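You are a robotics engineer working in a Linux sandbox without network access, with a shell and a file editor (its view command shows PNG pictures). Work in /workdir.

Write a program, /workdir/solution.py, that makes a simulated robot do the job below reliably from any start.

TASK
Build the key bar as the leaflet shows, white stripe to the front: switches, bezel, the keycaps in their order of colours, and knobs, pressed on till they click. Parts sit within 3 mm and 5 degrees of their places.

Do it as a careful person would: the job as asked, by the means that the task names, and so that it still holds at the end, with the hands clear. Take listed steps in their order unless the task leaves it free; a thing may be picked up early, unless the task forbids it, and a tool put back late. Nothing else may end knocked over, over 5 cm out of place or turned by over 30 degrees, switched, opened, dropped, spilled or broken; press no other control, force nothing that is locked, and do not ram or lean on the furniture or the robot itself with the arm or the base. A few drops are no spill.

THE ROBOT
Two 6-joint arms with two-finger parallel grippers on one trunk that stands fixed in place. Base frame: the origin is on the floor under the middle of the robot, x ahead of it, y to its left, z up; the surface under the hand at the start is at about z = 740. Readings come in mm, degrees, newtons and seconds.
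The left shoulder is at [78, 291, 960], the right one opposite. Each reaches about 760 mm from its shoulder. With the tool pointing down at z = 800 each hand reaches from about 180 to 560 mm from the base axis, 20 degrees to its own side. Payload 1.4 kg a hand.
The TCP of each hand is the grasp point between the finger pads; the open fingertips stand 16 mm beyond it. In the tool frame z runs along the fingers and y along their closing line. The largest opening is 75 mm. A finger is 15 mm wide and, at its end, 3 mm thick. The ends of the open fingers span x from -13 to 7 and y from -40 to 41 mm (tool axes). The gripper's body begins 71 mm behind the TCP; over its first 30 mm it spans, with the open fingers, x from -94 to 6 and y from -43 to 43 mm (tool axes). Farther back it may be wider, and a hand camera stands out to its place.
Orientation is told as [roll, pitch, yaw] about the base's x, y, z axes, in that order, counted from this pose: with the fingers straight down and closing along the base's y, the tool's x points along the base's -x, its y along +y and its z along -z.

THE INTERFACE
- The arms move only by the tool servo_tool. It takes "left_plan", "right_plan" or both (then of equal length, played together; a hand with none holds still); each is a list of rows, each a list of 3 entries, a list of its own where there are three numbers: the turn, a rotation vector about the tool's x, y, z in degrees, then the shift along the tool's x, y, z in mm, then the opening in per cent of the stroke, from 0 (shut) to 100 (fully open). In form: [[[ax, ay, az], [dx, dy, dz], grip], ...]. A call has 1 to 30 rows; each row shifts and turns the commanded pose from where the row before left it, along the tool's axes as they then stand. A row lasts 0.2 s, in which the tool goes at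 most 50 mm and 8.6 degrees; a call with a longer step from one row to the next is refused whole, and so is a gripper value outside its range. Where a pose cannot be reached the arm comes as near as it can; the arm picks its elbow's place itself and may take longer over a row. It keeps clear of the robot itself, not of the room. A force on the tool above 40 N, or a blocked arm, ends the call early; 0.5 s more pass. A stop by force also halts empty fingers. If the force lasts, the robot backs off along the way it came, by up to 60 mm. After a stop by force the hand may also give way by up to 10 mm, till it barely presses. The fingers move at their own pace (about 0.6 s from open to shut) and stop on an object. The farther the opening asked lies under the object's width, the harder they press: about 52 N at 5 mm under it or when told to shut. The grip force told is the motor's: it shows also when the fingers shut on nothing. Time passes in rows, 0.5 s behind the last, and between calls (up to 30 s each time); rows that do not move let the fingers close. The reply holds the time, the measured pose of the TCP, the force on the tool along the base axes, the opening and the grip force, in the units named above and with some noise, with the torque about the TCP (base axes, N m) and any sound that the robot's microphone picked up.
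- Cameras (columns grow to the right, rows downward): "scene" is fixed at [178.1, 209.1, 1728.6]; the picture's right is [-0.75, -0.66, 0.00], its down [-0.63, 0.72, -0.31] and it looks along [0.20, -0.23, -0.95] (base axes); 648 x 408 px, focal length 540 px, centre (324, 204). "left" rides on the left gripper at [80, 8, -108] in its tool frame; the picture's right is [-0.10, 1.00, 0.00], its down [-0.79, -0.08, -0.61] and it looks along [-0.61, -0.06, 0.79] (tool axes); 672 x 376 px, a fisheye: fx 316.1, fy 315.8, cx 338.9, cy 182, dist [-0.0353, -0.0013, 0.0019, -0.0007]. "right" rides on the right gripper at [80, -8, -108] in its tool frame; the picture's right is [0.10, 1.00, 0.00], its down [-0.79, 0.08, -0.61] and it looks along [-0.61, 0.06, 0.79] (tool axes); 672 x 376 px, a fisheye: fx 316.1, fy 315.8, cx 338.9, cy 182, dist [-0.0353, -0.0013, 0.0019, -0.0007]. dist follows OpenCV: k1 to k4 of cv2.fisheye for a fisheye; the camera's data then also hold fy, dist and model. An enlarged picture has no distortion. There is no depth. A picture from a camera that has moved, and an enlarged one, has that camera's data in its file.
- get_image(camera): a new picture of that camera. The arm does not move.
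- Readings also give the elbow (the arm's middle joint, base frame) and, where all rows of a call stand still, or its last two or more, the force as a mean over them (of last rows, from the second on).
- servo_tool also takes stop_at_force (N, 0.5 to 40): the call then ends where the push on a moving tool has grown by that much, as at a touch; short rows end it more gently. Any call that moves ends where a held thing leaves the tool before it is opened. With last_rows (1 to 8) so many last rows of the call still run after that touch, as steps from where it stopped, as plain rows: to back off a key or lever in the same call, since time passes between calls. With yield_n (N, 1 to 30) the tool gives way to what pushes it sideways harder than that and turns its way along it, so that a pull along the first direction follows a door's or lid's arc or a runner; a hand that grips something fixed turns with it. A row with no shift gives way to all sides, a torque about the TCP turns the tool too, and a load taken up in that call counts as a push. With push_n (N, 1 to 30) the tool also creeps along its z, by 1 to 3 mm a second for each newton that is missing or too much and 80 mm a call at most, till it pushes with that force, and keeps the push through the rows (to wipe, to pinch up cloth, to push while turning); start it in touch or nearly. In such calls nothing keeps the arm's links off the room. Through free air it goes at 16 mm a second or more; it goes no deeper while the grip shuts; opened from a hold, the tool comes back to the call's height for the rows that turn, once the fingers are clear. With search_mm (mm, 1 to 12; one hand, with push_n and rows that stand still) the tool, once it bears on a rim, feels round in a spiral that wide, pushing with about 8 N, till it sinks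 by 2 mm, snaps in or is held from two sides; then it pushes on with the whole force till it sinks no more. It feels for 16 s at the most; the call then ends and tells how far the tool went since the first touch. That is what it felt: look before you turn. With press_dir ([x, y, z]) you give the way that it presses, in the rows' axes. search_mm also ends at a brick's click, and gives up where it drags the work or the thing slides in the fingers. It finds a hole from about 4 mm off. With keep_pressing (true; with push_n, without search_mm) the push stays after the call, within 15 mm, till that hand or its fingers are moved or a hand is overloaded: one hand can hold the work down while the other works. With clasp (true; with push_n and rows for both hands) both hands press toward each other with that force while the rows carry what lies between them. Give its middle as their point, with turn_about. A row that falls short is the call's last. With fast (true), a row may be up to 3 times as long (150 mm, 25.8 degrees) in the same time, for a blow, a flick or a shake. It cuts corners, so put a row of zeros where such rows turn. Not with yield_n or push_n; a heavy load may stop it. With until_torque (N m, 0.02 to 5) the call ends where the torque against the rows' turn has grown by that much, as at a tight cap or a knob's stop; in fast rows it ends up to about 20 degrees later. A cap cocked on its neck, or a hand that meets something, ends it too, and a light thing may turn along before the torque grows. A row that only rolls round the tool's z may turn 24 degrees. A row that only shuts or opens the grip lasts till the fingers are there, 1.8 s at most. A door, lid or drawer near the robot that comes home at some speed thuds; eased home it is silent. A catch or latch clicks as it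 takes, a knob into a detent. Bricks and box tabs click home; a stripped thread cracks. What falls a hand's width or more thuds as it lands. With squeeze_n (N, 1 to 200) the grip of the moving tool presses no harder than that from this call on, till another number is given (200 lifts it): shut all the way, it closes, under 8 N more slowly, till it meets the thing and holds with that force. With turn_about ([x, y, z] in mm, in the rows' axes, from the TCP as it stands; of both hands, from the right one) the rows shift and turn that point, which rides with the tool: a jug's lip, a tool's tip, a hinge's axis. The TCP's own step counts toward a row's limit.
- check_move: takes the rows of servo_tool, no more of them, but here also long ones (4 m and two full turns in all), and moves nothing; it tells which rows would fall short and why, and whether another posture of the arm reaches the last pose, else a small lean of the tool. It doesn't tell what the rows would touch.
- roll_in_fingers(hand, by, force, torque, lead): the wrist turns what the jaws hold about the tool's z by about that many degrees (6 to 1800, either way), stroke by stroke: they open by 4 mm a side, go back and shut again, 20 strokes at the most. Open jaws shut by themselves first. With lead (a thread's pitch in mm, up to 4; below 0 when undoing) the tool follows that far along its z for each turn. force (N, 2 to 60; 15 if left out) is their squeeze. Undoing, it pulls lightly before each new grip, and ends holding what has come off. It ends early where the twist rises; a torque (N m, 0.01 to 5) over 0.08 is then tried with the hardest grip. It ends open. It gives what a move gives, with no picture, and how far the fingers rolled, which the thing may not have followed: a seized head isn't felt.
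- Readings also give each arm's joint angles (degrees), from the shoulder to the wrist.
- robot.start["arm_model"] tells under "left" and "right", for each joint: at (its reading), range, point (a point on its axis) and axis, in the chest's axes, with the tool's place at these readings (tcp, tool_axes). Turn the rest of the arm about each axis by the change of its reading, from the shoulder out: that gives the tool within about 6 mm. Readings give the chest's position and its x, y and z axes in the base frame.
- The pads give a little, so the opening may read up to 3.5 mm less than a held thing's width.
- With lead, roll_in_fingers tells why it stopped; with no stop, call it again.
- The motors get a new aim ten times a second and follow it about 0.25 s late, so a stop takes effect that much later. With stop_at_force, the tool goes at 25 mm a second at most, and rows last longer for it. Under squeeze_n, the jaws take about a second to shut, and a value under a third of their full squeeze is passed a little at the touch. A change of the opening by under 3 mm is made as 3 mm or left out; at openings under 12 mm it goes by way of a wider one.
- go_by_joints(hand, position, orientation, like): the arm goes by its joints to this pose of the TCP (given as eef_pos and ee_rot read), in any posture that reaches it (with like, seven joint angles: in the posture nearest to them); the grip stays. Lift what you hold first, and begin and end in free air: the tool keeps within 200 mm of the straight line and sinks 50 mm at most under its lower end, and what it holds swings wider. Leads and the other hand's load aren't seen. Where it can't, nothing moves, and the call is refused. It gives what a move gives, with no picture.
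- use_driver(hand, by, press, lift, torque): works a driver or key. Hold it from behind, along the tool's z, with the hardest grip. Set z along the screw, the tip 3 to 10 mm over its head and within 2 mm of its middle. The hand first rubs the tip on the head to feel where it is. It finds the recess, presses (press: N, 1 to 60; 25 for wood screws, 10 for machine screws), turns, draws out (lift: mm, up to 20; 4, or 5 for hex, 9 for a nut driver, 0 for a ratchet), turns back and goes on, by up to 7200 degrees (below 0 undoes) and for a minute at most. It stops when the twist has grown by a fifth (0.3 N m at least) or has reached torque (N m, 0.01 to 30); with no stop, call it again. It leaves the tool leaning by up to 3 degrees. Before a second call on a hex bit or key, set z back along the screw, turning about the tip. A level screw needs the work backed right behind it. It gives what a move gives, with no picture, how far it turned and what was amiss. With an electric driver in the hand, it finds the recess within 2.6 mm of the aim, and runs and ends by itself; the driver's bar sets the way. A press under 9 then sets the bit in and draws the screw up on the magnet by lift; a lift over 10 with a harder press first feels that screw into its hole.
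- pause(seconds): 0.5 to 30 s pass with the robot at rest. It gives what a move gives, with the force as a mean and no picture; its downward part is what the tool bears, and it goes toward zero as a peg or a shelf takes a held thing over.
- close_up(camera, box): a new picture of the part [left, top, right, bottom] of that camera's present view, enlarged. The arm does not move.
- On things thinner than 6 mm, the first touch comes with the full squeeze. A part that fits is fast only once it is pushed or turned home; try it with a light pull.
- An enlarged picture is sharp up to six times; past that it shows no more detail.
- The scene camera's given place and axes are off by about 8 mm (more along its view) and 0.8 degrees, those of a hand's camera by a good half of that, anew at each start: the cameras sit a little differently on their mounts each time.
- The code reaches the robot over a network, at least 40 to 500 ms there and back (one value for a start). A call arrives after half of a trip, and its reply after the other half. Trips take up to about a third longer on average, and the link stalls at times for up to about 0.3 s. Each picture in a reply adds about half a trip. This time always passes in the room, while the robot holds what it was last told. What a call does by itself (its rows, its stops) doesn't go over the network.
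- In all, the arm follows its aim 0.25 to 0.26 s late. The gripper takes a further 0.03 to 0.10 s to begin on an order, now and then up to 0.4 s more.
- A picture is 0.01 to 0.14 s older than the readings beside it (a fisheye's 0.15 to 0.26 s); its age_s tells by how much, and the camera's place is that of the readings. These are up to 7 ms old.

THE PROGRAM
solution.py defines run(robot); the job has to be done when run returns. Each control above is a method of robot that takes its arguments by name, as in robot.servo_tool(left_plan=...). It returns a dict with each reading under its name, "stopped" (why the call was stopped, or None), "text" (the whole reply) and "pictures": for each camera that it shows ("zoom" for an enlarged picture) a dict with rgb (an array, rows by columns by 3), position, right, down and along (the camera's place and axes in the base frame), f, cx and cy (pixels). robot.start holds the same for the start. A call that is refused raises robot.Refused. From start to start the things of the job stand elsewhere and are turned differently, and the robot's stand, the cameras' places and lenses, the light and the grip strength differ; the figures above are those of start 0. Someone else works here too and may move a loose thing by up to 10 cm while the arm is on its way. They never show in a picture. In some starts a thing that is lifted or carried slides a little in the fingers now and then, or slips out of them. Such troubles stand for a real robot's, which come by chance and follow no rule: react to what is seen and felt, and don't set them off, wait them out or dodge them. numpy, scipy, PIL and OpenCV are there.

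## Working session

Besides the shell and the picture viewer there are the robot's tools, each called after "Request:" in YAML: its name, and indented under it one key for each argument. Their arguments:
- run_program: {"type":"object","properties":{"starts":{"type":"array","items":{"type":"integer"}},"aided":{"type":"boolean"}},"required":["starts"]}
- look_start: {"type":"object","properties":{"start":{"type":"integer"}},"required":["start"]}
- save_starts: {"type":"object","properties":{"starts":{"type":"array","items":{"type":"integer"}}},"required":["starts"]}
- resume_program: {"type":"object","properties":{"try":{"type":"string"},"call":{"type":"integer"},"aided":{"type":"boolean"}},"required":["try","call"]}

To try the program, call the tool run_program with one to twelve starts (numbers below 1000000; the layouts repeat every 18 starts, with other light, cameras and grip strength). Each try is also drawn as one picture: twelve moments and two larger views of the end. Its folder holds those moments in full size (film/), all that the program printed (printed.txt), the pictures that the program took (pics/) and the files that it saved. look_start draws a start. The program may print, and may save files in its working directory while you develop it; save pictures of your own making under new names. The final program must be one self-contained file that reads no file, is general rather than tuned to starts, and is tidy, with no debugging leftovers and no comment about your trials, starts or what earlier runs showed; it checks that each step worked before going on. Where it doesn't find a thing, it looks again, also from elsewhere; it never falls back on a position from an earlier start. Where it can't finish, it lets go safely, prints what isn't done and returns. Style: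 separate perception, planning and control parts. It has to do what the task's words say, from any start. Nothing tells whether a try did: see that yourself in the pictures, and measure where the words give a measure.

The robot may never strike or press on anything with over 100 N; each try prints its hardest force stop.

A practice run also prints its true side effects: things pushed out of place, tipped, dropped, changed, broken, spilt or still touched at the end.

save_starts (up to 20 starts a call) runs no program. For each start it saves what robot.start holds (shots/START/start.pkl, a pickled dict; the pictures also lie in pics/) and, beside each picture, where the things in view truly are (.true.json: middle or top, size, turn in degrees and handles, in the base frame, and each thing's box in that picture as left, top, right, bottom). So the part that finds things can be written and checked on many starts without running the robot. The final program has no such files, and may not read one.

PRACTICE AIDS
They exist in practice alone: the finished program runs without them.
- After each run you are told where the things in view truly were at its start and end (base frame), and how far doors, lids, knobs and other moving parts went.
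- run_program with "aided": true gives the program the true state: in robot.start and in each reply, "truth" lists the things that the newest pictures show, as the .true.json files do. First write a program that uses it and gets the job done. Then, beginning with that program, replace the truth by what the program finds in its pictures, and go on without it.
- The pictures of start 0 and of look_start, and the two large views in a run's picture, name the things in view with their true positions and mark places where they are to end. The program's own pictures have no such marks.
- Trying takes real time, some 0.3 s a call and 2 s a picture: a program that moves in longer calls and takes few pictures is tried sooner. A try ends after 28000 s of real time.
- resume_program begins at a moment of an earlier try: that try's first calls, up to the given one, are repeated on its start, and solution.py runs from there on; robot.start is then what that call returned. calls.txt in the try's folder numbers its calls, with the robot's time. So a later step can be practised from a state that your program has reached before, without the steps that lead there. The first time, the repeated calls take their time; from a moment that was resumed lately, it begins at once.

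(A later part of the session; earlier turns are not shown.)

Request:
run_program:
  starts: [5]

```text
start 5: the program ran to its end; ended at 166 s after 116 calls; force stops 0; side effects: none; picture: runs/032_start5/film.png
truly, at the start (base frame, mm): key bar case middle [525.0, 18.0, 758.0], turned -107.0 degrees; wooden bezel middle [660.0, 197.0, 756.0], turned -97.0 degrees; key switch middle [479.0, 253.0, 755.0], turned -91.0 degrees; key switch middle [478.0, 217.0, 755.0], turned -91.0 degrees; key switch middle [477.0, 181.0, 755.0], turned -91.0 degrees; key switch middle [517.0, 253.0, 755.0], turned -91.0 degrees; key switch middle [516.0, 217.0, 755.0], turned -91.0 degrees; key switch middle [512.0, 150.0, 748.0], turned 67.0 degrees; red keycap middle [374.0, -76.0, 746.0], turned -100.0 degrees; orange keycap middle [588.0, -198.0, 746.0], turned -96.0 degrees; yellow keycap middle [389.0, -27.0, 746.0], turned -65.0 degrees; green keycap middle [396.0, -136.0, 746.0], turned -65.0 degrees; blue keycap middle [494.0, -128.0, 746.0], turned -116.0 degrees; white keycap middle [530.0, -223.0, 746.0], turned -134.0 degrees; black volume knob middle [637.0, -67.0, 748.0], turned -94.0 degrees; black volume knob middle [576.0, -246.0, 748.0], turned -66.0 degrees
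truly, at the end (base frame, mm): key bar case middle [525.0, 18.0, 758.0], turned -107.0 degrees; wooden bezel middle [660.0, 197.0, 756.0], turned -97.0 degrees; key switch middle [479.0, 253.0, 755.0], turned -91.0 degrees; key switch middle [478.0, 217.0, 755.0], turned -91.0 degrees; key switch middle [477.0, 181.0, 755.0], turned -91.0 degrees; key switch middle [517.0, 253.0, 755.0], turned -91.0 degrees; key switch middle [516.0, 217.0, 755.0], turned -91.0 degrees; key switch middle [512.0, 150.0, 748.0], turned 67.0 degrees; red keycap middle [374.0, -76.0, 746.0], turned -100.0 degrees; orange keycap middle [588.0, -198.0, 746.0], turned -96.0 degrees; yellow keycap middle [389.0, -27.0, 746.0], turned -65.0 degrees; green keycap middle [396.0, -136.0, 746.0], turned -65.0 degrees; blue keycap middle [494.0, -128.0, 746.0], turned -116.0 degrees; white keycap middle [530.0, -223.0, 746.0], turned -134.0 degrees; black volume knob middle [637.0, -67.0, 748.0], turned -94.0 degrees; black volume knob middle [576.0, -246.0, 748.0], turned -66.0 degrees
solution.py:612: RuntimeWarning: overflow encountered in multiply
  return cv2.distanceTransform((~mask).astype(np.uint8), cv2.DIST_L2, 5) * CELL
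```

```bash
cd /workdir && wc -l src/*.py; grep -v '^      \|   >' runs/032_start5/log.txt | cut -c1-260
```

```text
  139 src/a_geometry.py
  210 src/b_kit.py
  230 src/c_vision.py
  134 src/d_topview.py
  199 src/e_things.py
  169 src/f_kinematics.py
  244 src/g_planner.py
  186 src/h_hand.py
  404 src/i_job.py
 1915 total
camera left [0.14 0.06 1.97 0.08 0.17 0.18] 0.75
camera right [ 1.33  0.08 -0.81 -0.13  0.18 -0.01] 0.76
   seen [377.   -60.25] 740.0 [('red keycap', 1.0, 88, 3)] dz -9.6
   seen [ 582.5  -154.75] 740.0 [('orange keycap', 1.0, 90, 3)] dz -22.7
   seen [389.3 -12.1] 740.0 [('yellow keycap', 1.0, 102, 2)] dz -9.8
   seen [ 402.05 -116.35] 740.0 [('green keycap', 1.0, 98, 2)] dz -13.7
   seen [493.25 -99.25] 740.0 [('blue keycap', 1.0, 91, 3)] dz -16.6
   seen [ 172.25 -373.75] 740.0 [('switch', 0.22, 24, 5), ('knob', 0.1, 15, 6), ('white keycap', 0.18, 14, 1), ('switch', 0.21, 28, 138), ('knob', 0.19, 25, 77), ('white keycap', 0.26, 24, 105)] dz -0.0
   seen [465.5 267.5] 752.6 [('switch', 0.99, 149, 4), ('knob', 0.25, 39, 4), ('white keycap', 0.53, 48, 1)] dz -6.9
   seen [502.25 269.75] 752.6 [('switch', 0.98, 150, 4), ('knob', 0.29, 46, 6), ('white keycap', 0.35, 32, 10)] dz -8.5
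   seen [503.75 233.75] 752.6 [('switch', 0.88, 134, 3), ('knob', 0.22, 34, 9), ('white keycap', 0.38, 36, 3)] dz -10.5
   seen [518.   -58.75] 740.0 [('switch', 0.22, 34, 2), ('knob', 0.18, 30, 4), ('white keycap', 0.34, 32, 3), ('switch', 0.3, 47, 95), ('knob', 0.28, 25, 91), ('white keycap', 0.39, 37, 178)] dz 6.8
   seen [ 532.27 -187.59] 740.0 [('switch', 0.33, 37, 10), ('knob', 0.25, 41, 5), ('white keycap', 0.81, 66, 5)] dz -17.5
   seen [ 577.23 -205.91] 740.0 [('switch', 0.23, 35, 3), ('knob', 0.75, 115, 2), ('white keycap', 0.19, 15, 2), ('switch', 0.35, 52, 112), ('knob', 1.0, 94, 178), ('white keycap', 0.21, 16, 174)] dz -18.2
   seen [373.25 -58.  ] 740.0 [('red keycap', 1.0, 82, 2)] dz -9.8
   seen [ 580.25 -157.75] 740.0 [('orange keycap', 1.0, 89, 3)] dz -20.1
   seen [386. -10.] 740.0 [('yellow keycap', 1.0, 88, 2)] dz -8.2
   seen [ 398.11 -114.93] 740.0 [('green keycap', 1.0, 100, 2)] dz -12.2
   seen [490.25 -99.25] 740.0 [('blue keycap', 1.0, 95, 2)] dz -15.3
   seen [ 173.   -369.25] 740.0 [('switch', 0.26, 30, 5), ('knob', 0.16, 24, 9), ('white keycap', 0.26, 22, 2), ('switch', 0.28, 36, 79), ('knob', 0.3, 25, 79), ('white keycap', 0.33, 31, 101)] dz -8.3
   seen [ 329. -529.] 740.0 [('switch', 0.28, 43, 2), ('knob', 0.22, 32, 2), ('white keycap', 0.25, 21, 6), ('switch', 0.42, 62, 122), ('knob', 0.38, 29, 90), ('white keycap', 0.71, 55, 89)] dz 9.3
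   seen [467.  201.5] 752.6 [('switch', 0.89, 135, 3), ('knob', 0.23, 35, 4), ('white keycap', 0.5, 45, 1)] dz -6.4
   seen [466.25 238.25] 752.6 [('switch', 0.96, 108, 2), ('knob', 0.23, 37, 8), ('white keycap', 0.48, 44, 2)] dz -6.1
   seen [464.75 275.75] 752.6 [('switch', 0.95, 104, 2), ('knob', 0.26, 40, 8), ('white keycap', 0.6, 54, 2)] dz -5.8
   seen [498.18 174.75] 740.0 [('switch', 0.34, 51, 1), ('knob', 0.2, 32, 6), ('white keycap', 0.23, 21, 3), ('switch', 0.68, 101, 79), ('knob', 0.36, 46, 80), ('white keycap', 0.32, 29, 106)] dz -0.7
   seen [503.   239.75] 752.6 [('switch', 0.94, 106, 2), ('knob', 0.25, 40, 4), ('white keycap', 0.33, 32, 1)] dz -7.6
   seen [502.25 276.5 ] 752.6 [('switch', 0.94, 100, 2), ('knob', 0.25, 39, 2), ('white keycap', 0.33, 32, 1)] dz -7.8
   seen [518.84 -50.51] 740.0 [('switch', 0.23, 35, 1), ('knob', 0.16, 27, 4), ('white keycap', 0.38, 37, 3), ('switch', 0.29, 43, 148), ('knob', 0.34, 27, 90), ('white keycap', 0.43, 40, 175)] dz -0.4
   seen [ 529.25 -187.75] 740.0 [('switch', 0.3, 39, 4), ('knob', 0.21, 35, 3), ('white keycap', 0.85, 73, 3)] dz -18.1
   seen [ 575.38 -206.88] 740.0 [('switch', 0.28, 35, 4), ('knob', 0.78, 125, 2), ('white keycap', 0.22, 19, 2), ('switch', 0.39, 57, 115), ('knob', 0.95, 95, 179), ('white keycap', 0.21, 17, 172)] dz -15.8
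   seen [521.79  40.43] 740.0 [('case', 1.0, 859, 3)] dz -10.4
   stripe 1.0 0.52 53.30835 32.25752
   seen [374.75 -66.25] 740.0 [('red keycap', 1.0, 93, 3)] dz -5.2
   seen [387.35 -17.2 ] 740.0 [('yellow keycap', 1.0, 89, 3)] dz -4.6
   seen [ 401.  -122.5] 740.0 [('green keycap', 1.0, 93, 2)] dz -7.4
   seen [191.    46.25] 740.0 [('switch', 0.2, 23, 9), ('knob', 0.1, 15, 2), ('white keycap', 0.22, 15, 1), ('switch', 0.31, 60, 92), ('knob', 0.32, 45, 91), ('white keycap', 0.3, 30, 92)] dz -18.0
   seen [555.65 108.8 ] 740.0 [('switch', 0.22, 29, 6), ('knob', 0.13, 21, 6), ('white keycap', 0.25, 21, 0), ('switch', 0.24, 35, 94), ('knob', 0.43, 36, 96), ('white keycap', 0.36, 27, 105)] dz -6.8
   seen [625.51 -34.7 ] 740.0 [('switch', 0.26, 40, 3), ('knob', 0.75, 123, 3), ('white keycap', 0.21, 19, 3), ('switch', 0.37, 50, 103), ('knob', 0.96, 101, 179), ('white keycap', 0.22, 18, 165)] dz -14.3
   seen [522.44  30.58] 740.0 [('case', 0.99, 915, 2)] dz -9.7
   stripe 1.0 0.52 58.044888 34.256203
   seen [641.85 220.15] 752.6 [('bezel', 0.8, 630, 2)] dz -12.8
   seen [ 589.25 -168.25] 740.0 [('orange keycap', 1.0, 91, 2)] dz -14.5
   seen [ 496.25 -109.75] 740.0 [('blue keycap', 1.0, 91, 2)] dz -9.5
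   seen [466.25 192.5 ] 752.6 [('switch', 1.0, 143, 4), ('knob', 0.27, 39, 6), ('white keycap', 0.53, 42, 1)] dz -4.4
   seen [464.75 228.5 ] 752.6 [('switch', 0.9, 129, 3), ('knob', 0.2, 28, 6), ('white keycap', 0.4, 32, 1)] dz -5.4
   seen [498.5 165.5] 740.0 [('switch', 0.33, 49, 3), ('knob', 0.25, 38, 6), ('white keycap', 0.24, 19, 1), ('switch', 0.38, 45, 97), ('knob', 0.34, 32, 89), ('white keycap', 0.36, 27, 86)] dz 1.6
   seen [517.69 -65.24] 740.0 [('switch', 0.21, 33, 1), ('knob', 0.11, 17, 1), ('white keycap', 0.34, 29, 2), ('switch', 0.3, 42, 95), ('knob', 0.32, 27, 89), ('white keycap', 0.4, 34, 178)] dz -1.5
   seen [557.75 104.75] 740.0 [('switch', 0.22, 33, 7), ('knob', 0.15, 24, 3), ('white keycap', 0.22, 20, 1), ('switch', 0.25, 37, 153), ('knob', 0.39, 31, 95), ('white keycap', 0.28, 22, 97)] dz -10.0
   seen [745.25 308.  ] 740.0 [('switch', 0.44, 47, 14), ('knob', 0.26, 41, 7), ('white keycap', 0.42, 40, 6), ('switch', 0.35, 46, 88), ('knob', 0.39, 35, 164), ('white keycap', 0.39, 40, 99)] dz 13.6
   seen [528.89  11.25] 740.0 [('case', 0.99, 893, 3)] dz -6.5
   stripe 1.0 0.39 56.520927 32.325745
   seen [648.54 204.71] 752.6 [('bezel', 0.81, 664, 2)] dz -12.8
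   seen [ 408.5  -148.75] 740.0 [('green keycap', 1.0, 67, 2)] dz -0.5
   seen [ 504.5  -130.75] 740.0 [('blue keycap', 1.0, 84, 2)] dz -1.5
   seen [519.5 -86.5] 740.0 [('switch', 0.24, 36, 1), ('knob', 0.17, 25, 3), ('white keycap', 0.37, 34, 1), ('switch', 0.3, 43, 51), ('knob', 0.38, 33, 90), ('white keycap', 0.42, 40, 177)] dz 9.3
   seen [ 546.23 -226.22] 740.0 [('switch', 0.36, 53, 10), ('knob', 0.3, 46, 6), ('white keycap', 0.71, 69, 3), ('switch', 0.37, 52, 76), ('knob', 0.41, 39, 76), ('white keycap', 0.6, 58, 178)] dz -6.6
   seen [558.5   85.25] 740.0 [('switch', 0.14, 23, 2), ('knob', 0.11, 17, 1), ('white keycap', 0.24, 19, 1), ('switch', 0.24, 36, 160), ('knob', 0.26, 22, 85), ('white keycap', 0.3, 22, 95)] dz -9.4
   seen [ 594.66 -245.11] 740.0 [('switch', 0.27, 32, 8), ('knob', 0.82, 123, 3), ('white keycap', 0.29, 26, 8)] dz -0.5
   seen [641.   -58.75] 740.0 [('switch', 0.32, 39, 5), ('knob', 0.81, 129, 3), ('white keycap', 0.26, 23, 14)] dz -5.0
   seen [859.25 -69.25] 740.0 [('switch', 0.3, 49, 11), ('knob', 0.23, 35, 6), ('white keycap', 0.23, 21, 2), ('switch', 0.37, 57, 61), ('knob', 0.35, 32, 63), ('white keycap', 0.38, 37, 106)] dz 1.0
   seen [869.   -13.75] 740.0 [('switch', 0.3, 38, 4), ('knob', 0.12, 19, 6), ('white keycap', 0.3, 26, 5), ('switch', 0.21, 25, 100), ('knob', 0.33, 25, 74), ('white keycap', 0.35, 31, 90)] dz -5.9
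   seen [533.65  24.94] 740.0 [('case', 0.98, 840, 2)] dz -8.0
   stripe 1.0 0.57 56.221527 29.837046
   seen [650.95 209.51] 752.6 [('bezel', 0.77, 574, 2)] dz -15.5
   seen [473.75 259.25] 752.6 [('switch', 1.0, 145, 4), ('knob', 0.27, 39, 9), ('white keycap', 0.34, 29, 1)] dz -4.7
   seen [509.75 161.  ] 740.0 [('switch', 0.34, 47, 2), ('knob', 0.2, 31, 2), ('white keycap', 0.29, 24, 4), ('switch', 0.52, 70, 88), ('knob', 0.41, 32, 86), ('white keycap', 0.36, 29, 94)] dz 20.8
   seen [512.75 225.5 ] 752.6 [('switch', 0.9, 134, 3), ('knob', 0.19, 30, 5), ('white keycap', 0.39, 35, 2)] dz -7.3
   seen [531.88 -70.38] 740.0 [('switch', 0.23, 29, 2), ('knob', 0.16, 25, 3), ('white keycap', 0.36, 31, 1), ('switch', 0.45, 58, 94), ('knob', 0.38, 38, 93), ('white keycap', 0.4, 35, 174)] dz -6.1
   seen [750.2  272.15] 740.0 [('switch', 0.45, 56, 10), ('knob', 0.29, 47, 7), ('white keycap', 0.38, 33, 5), ('switch', 0.35, 54, 74), ('knob', 0.41, 34, 153), ('white keycap', 0.3, 30, 84)] dz 4.6
   seen [526.73  54.3 ] 740.0 [('case', 0.99, 961, 3)] dz 2.4
   stripe 1.0 0.33 56.765118 35.02144
   seen [365.   -57.25] 740.0 [('red keycap', 1.0, 85, 3)] dz 1.9
   seen [380.9  -5.8] 740.0 [('yellow keycap', 1.0, 88, 3)] dz 5.4
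   seen [ 387.65 -119.8 ] 740.0 [('green keycap', 1.0, 83, 3)] dz -1.7
   seen [ 314. -262.] 740.0 [('switch', 0.24, 35, 5), ('knob', 0.15, 21, 2), ('white keycap', 0.12, 9, 0), ('switch', 0.23, 34, 152), ('knob', 0.4, 50, 86), ('white keycap', 0.15, 10, 95)] dz -1.9
   seen [479.75 236.  ] 752.6 [('switch', 0.92, 115, 4), ('knob', 0.25, 39, 3), ('white keycap', 0.27, 22, 5)] dz 16.0
   seen [481.25 278.  ] 752.6 [('switch', 0.91, 111, 4), ('knob', 0.24, 36, 3), ('white keycap', 0.16, 13, 3)] dz 17.7
   seen [482.75 318.5 ] 752.6 [('switch', 0.87, 103, 4), ('knob', 0.26, 37, 5), ('white keycap', 0.36, 28, 4)] dz 19.0
   seen [512.75 197.  ] 740.0 [('switch', 0.46, 56, 5), ('knob', 0.3, 48, 1), ('white keycap', 0.46, 39, 4), ('switch', 0.46, 73, 82), ('knob', 0.55, 43, 92), ('white keycap', 0.48, 38, 94)] dz 14.9
   seen [ 518.37 -623.18] 740.0 [('switch', 0.38, 49, 5), ('knob', 0.25, 40, 5), ('white keycap', 0.25, 25, 4), ('switch', 0.41, 60, 105), ('knob', 0.37, 46, 90), ('white keycap', 0.43, 38, 89)] dz -12.4
   seen [521. -19.] 740.0 [('switch', 0.23, 34, 5), ('knob', 0.13, 21, 3), ('white keycap', 0.21, 19, 3), ('switch', 0.29, 40, 88), ('knob', 0.23, 21, 81), ('white keycap', 0.3, 23, 97)] dz 3.4
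   seen [521.  276.5] 752.6 [('switch', 0.89, 106, 4), ('knob', 0.26, 39, 4), ('white keycap', 0.39, 34, 3)] dz 17.3
   seen [522.5  316.25] 740.0 [('switch', 0.73, 110, 4), ('knob', 0.33, 47, 7), ('white keycap', 0.4, 35, 5), ('switch', 0.25, 38, 89), ('knob', 0.44, 42, 92), ('white keycap', 0.29, 26, 96)] dz 26.6
   seen [ 565.25 -228.25] 740.0 [('switch', 0.22, 35, 3), ('knob', 0.74, 118, 3), ('white keycap', 0.22, 19, 0), ('switch', 0.26, 30, 81), ('knob', 0.83, 78, 176), ('white keycap', 0.34, 25, 158)] dz -6.0
   seen [360.5 -61. ] 740.0 [('red keycap', 1.0, 77, 3)] dz -3.6
   seen [ 563.75 -177.25] 740.0 [('orange keycap', 1.0, 97, 3)] dz -19.8
   seen [376.7  -11.65] 740.0 [('yellow keycap', 1.0, 86, 5)] dz -2.8
   seen [ 382.7 -120.4] 740.0 [('green keycap', 1.0, 78, 3)] dz -7.2
   seen [ 477.5  -111.25] 740.0 [('blue keycap', 1.0, 89, 4)] dz -10.2
   seen [473.   215.75] 752.6 [('switch', 0.92, 113, 4), ('knob', 0.18, 30, 4), ('white keycap', 0.42, 37, 1)] dz 9.3
   seen [474.5 257. ] 752.6 [('switch', 0.93, 113, 4), ('knob', 0.21, 34, 3), ('white keycap', 0.44, 39, 2)] dz 11.0
   seen [476.   295.25] 752.6 [('switch', 0.91, 114, 4), ('knob', 0.23, 37, 4), ('white keycap', 0.39, 35, 3)] dz 12.5
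   seen [ 502.8  -616.28] 740.0 [('switch', 0.28, 34, 3), ('knob', 0.24, 38, 3), ('white keycap', 0.26, 24, 4), ('switch', 0.32, 51, 89), ('knob', 0.28, 23, 94), ('white keycap', 0.48, 41, 91)] dz 2.2
   seen [505.25 179.75] 740.0 [('switch', 0.48, 77, 14), ('knob', 0.3, 49, 6), ('white keycap', 0.32, 31, 4), ('switch', 0.78, 127, 83), ('knob', 0.42, 33, 87), ('white keycap', 0.49, 46, 92)] dz 8.7
   seen [ 510.5 -203.5] 740.0 [('switch', 0.32, 52, 3), ('knob', 0.27, 41, 6), ('white keycap', 0.92, 85, 3)] dz -14.5
   seen [512.75 254.75] 752.6 [('switch', 0.9, 112, 4), ('knob', 0.22, 36, 2), ('white keycap', 0.42, 38, 3)] dz 9.9
   seen [514.25 293.75] 740.0 [('switch', 0.75, 118, 4), ('knob', 0.22, 37, 1), ('white keycap', 0.39, 35, 3), ('switch', 0.32, 45, 71), ('knob', 0.36, 36, 91), ('white keycap', 0.35, 32, 177)] dz 19.2
   seen [ 554.71 -224.68] 740.0 [('switch', 0.25, 41, 1), ('knob', 0.79, 128, 3), ('white keycap', 0.25, 24, 1), ('switch', 0.34, 40, 81), ('knob', 0.94, 93, 178), ('white keycap', 0.29, 24, 158)] dz -15.8
   seen [564.5 135.5] 740.0 [('switch', 0.23, 31, 5), ('knob', 0.17, 28, 7), ('white keycap', 0.33, 30, 3), ('switch', 0.29, 47, 89), ('knob', 0.31, 28, 83), ('white keycap', 0.39, 37, 179)] dz 2.2
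   seen [369.5  -67.75] 740.0 [('red keycap', 1.0, 76, 2)] dz -3.6
   seen [ 577.25 -184.  ] 740.0 [('orange keycap', 1.0, 79, 3)] dz -16.0
   seen [383.75 -18.25] 740.0 [('yellow keycap', 1.0, 82, 3)] dz -0.1
   seen [ 488. -118.] 740.0 [('blue keycap', 1.0, 80, 3)] dz -7.5
   seen [184.64 -57.73] 740.0 [('switch', 0.15, 18, 5), ('knob', 0.09, 13, 2), ('white keycap', 0.2, 16, 1), ('switch', 0.18, 19, 99), ('knob', 0.26, 21, 91), ('white keycap', 0.2, 19, 96)] dz 0.0
   seen [231.5 -65.5] 740.0 [('switch', 0.23, 34, 5), ('knob', 0.1, 15, 3), ('white keycap', 0.34, 25, 4), ('switch', 0.34, 44, 165), ('knob', 0.28, 26, 84), ('white keycap', 0.46, 45, 89)] dz -24.7
   seen [512.75 -33.25] 740.0 [('switch', 0.23, 32, 4), ('knob', 0.2, 31, 4), ('white keycap', 0.29, 25, 7), ('switch', 0.28, 37, 92), ('knob', 0.3, 28, 176), ('white keycap', 0.32, 23, 96)] dz -4.0
   seen [629.34 -52.87] 740.0 [('switch', 0.25, 33, 4), ('knob', 0.79, 128, 3), ('white keycap', 0.26, 24, 2), ('switch', 0.36, 38, 85), ('knob', 0.98, 97, 176), ('white keycap', 0.32, 26, 160)] dz -6.5
   seen [526.05  43.31] 740.0 [('case', 0.99, 948, 3)] dz -0.6
   seen [666.11 241.17] 752.6 [('bezel', 0.65, 514, 1)] dz 0.5
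   seen [ 579.5  -183.25] 740.0 [('orange keycap', 1.0, 88, 3)] dz -11.6
   seen [ 395. -124.] 740.0 [('green keycap', 1.0, 48, 3)] dz -5.5
   seen [ 488.   -115.75] 740.0 [('blue keycap', 1.0, 81, 3)] dz -5.7
   seen [476.   220.25] 752.6 [('switch', 0.95, 105, 4), ('knob', 0.24, 38, 5), ('white keycap', 0.43, 42, 1)] dz 11.3
   seen [476.75 262.25] 752.6 [('switch', 0.93, 98, 4), ('knob', 0.27, 43, 4), ('white keycap', 0.46, 40, 3)] dz 12.8
   seen [478.25 300.5 ] 752.6 [('switch', 0.9, 96, 4), ('knob', 0.32, 50, 6), ('white keycap', 0.4, 36, 2)] dz 14.2
   seen [512.75 -33.25] 740.0 [('switch', 0.24, 38, 5), ('knob', 0.15, 23, 6), ('white keycap', 0.25, 21, 2), ('switch', 0.23, 32, 96), ('knob', 0.24, 23, 171), ('white keycap', 0.33, 23, 102)] dz -7.9
   seen [517.25 260.75] 752.6 [('switch', 0.91, 98, 3), ('knob', 0.25, 38, 8), ('white keycap', 0.53, 46, 2)] dz 13.8
   seen [518.   298.25] 740.0 [('switch', 0.77, 122, 4), ('knob', 0.29, 45, 7), ('white keycap', 0.46, 41, 1), ('switch', 0.4, 43, 64), ('knob', 0.41, 35, 74), ('white keycap', 0.4, 32, 95)] dz 22.0
   seen [ 523.63 -209.12] 740.0 [('switch', 0.39, 59, 1), ('knob', 0.21, 33, 4), ('white keycap', 0.96, 83, 3)] dz -10.0
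   seen [632.26 -51.33] 740.0 [('switch', 0.23, 33, 0), ('knob', 0.75, 122, 3), ('white keycap', 0.18, 18, 3), ('switch', 0.35, 45, 84), ('knob', 0.92, 88, 176), ('white keycap', 0.28, 25, 90)] dz -1.5
   seen [731.08 301.72] 740.0 [('switch', 0.39, 59, 5), ('knob', 0.19, 29, 6), ('white keycap', 0.28, 23, 6), ('switch', 0.26, 41, 140), ('knob', 0.29, 29, 87), ('white keycap', 0.29, 24, 107)] dz 5.8
   seen [525.87  43.9 ] 740.0 [('case', 0.98, 1042, 2)] dz 3.2
   seen [663.2  230.09] 752.6 [('bezel', 0.8, 723, 2)] dz 14.8
   seen [470.   298.25] 752.6 [('switch', 0.9, 80, 3), ('knob', 0.35, 51, 8), ('white keycap', 0.54, 38, 1)] dz 13.5
   seen [495.24 -43.83] 740.0 [('switch', 0.26, 34, 8), ('knob', 0.11, 17, 3), ('white keycap', 0.29, 23, 1), ('switch', 0.27, 30, 107), ('knob', 0.18, 14, 88), ('white keycap', 0.43, 35, 111)] dz -12.9
   seen [507.5 182. ] 752.6 [('switch', 0.73, 72, 12), ('knob', 0.34, 50, 5), ('white keycap', 0.47, 34, 7), ('switch', 0.81, 97, 83), ('knob', 0.4, 38, 176), ('white keycap', 0.47, 36, 167)] dz 1.5
   seen [511.25 299.75] 740.0 [('switch', 0.79, 93, 3), ('knob', 0.41, 60, 5), ('white keycap', 0.54, 43, 1), ('switch', 0.37, 54, 75), ('knob', 0.56, 48, 89), ('white keycap', 0.48, 40, 178)] dz 20.3
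   seen [641.   119.75] 740.0 [('switch', 0.39, 51, 3), ('knob', 0.2, 31, 7), ('white keycap', 0.2, 19, 2), ('switch', 0.48, 64, 144), ('knob', 0.3, 25, 87), ('white keycap', 0.24, 22, 176)] dz -3.0
   seen [538.34  61.9 ] 740.0 [('case', 0.99, 913, 3)] dz 12.8
   seen [ 613.25 -634.75] 740.0 [('blue keycap', 0.42, 38, 2), ('blue keycap', 0.35, 33, 98)] dz 10.7
   seen [ 500.75 -292.  ] 740.0 [('switch', 0.13, 19, 2), ('knob', 0.11, 17, 5), ('white keycap', 0.24, 21, 7), ('switch', 0.5, 59, 88), ('knob', 0.31, 24, 85), ('white keycap', 0.29, 25, 96)] dz -9.0
   seen [524.  -14.5] 740.0 [('switch', 0.28, 37, 6), ('knob', 0.2, 31, 4), ('white keycap', 0.33, 27, 8), ('switch', 0.33, 36, 84), ('knob', 0.31, 31, 175), ('white keycap', 0.33, 26, 93)] dz -1.2
   seen [647.3 -39.1] 740.0 [('switch', 0.22, 33, 7), ('knob', 0.83, 132, 3), ('white keycap', 0.3, 28, 6)] dz 12.0
   seen [656.49 140.95] 740.0 [('switch', 0.36, 44, 3), ('knob', 0.21, 32, 5), ('white keycap', 0.16, 15, 2), ('switch', 0.43, 48, 140), ('knob', 0.32, 31, 93), ('white keycap', 0.19, 16, 176)] dz 1.0
calibration left [ 1.4   2.   -2.28 -0.81 -0.09 -3.22 -1.91  4.83  8.61  0.69  0.99] 50 [0.66 0.88 1.36 0.8  0.43 0.48]
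calibration right [ 0.91  1.39 -1.07  0.86  2.74  2.6   2.02 -4.68  3.01  0.57  1.22] 50 [0.66 0.88 1.36 0.8  0.43 0.48]
   edge 0.2 272.41663999623125
THING red keycap [367.5  -80.02 740.  ] yaw 169.5 tilt 0.0 740.0
THING blue keycap [ 481.62 -133.41  740.  ] yaw 153.3 tilt 0.0 740.0
THING yellow keycap [383.31 -32.83 740.  ] yaw -155.6 tilt 0.0 740.0
THING orange keycap [ 566.78 -201.09  740.  ] yaw -96.3 tilt 0.0 740.0
THING green keycap [ 389.09 -139.34  740.  ] yaw 114.1 tilt 0.0 740.0
THING switch [473.48 181.27 752.3 ] yaw 178.1 tilt 0.0 752.6
THING switch [477.5  252.12 752.3 ] yaw 87.9 tilt 0.0 752.6
THING knob [613.65 -78.81 756.16] yaw 104.8 tilt 178.6 740.0
THING white keycap [ 513.61 -225.63  740.  ] yaw -134.3 tilt 0.0 740.0
THING switch [510.29 251.45 752.3 ] yaw 177.7 tilt 0.0 752.6
THING blue keycap [ 485.4  -117.82  740.  ] yaw 63.0 tilt 0.0 740.0
THING knob [615.35 -55.73 756.05] yaw -127.2 tilt 179.2 740.0
THING switch [472.49 214.38 752.3 ] yaw 87.8 tilt 0.0 752.6
THING switch [508.56 212.61 752.3 ] yaw 177.7 tilt 0.0 752.6
THING orange keycap [ 569.04 -182.34  740.  ] yaw 83.7 tilt 0.0 740.0
THING knob [ 551.06 -245.94  755.99] yaw 87.7 tilt 179.5 740.0
THING knob [ 550.85 -224.42  756.2 ] yaw -18.4 tilt 178.4 740.0
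THING switch [468.63 240.79 752.3 ] yaw 178.5 tilt 0.0 752.6
THING bezel [650.02 193.68 752.6 ] yaw 81.8 tilt 0.0 752.6
THING switch [467.14 166.7  752.3 ] yaw 178.6 tilt 0.0 752.6
THING switch [505.29 126.99 760.53] yaw -128.2 tilt 80.9 752.6
THING switch [504.01 198.74 752.3 ] yaw 88.6 tilt 0.0 752.6
THING white keycap [ 507.84 -210.86  740.  ] yaw 135.6 tilt 0.0 740.0
THING switch [498.92 140.41 747.92] yaw -125.6 tilt 80.1 740.0
THING white keycap [ 286.41 -549.14  749.45] yaw -105.9 tilt 88.8 740.0
THING case [515.28  23.16 760.  ] yaw -107.9 tilt 0.0 740.0
survey took 280.881160736084
```

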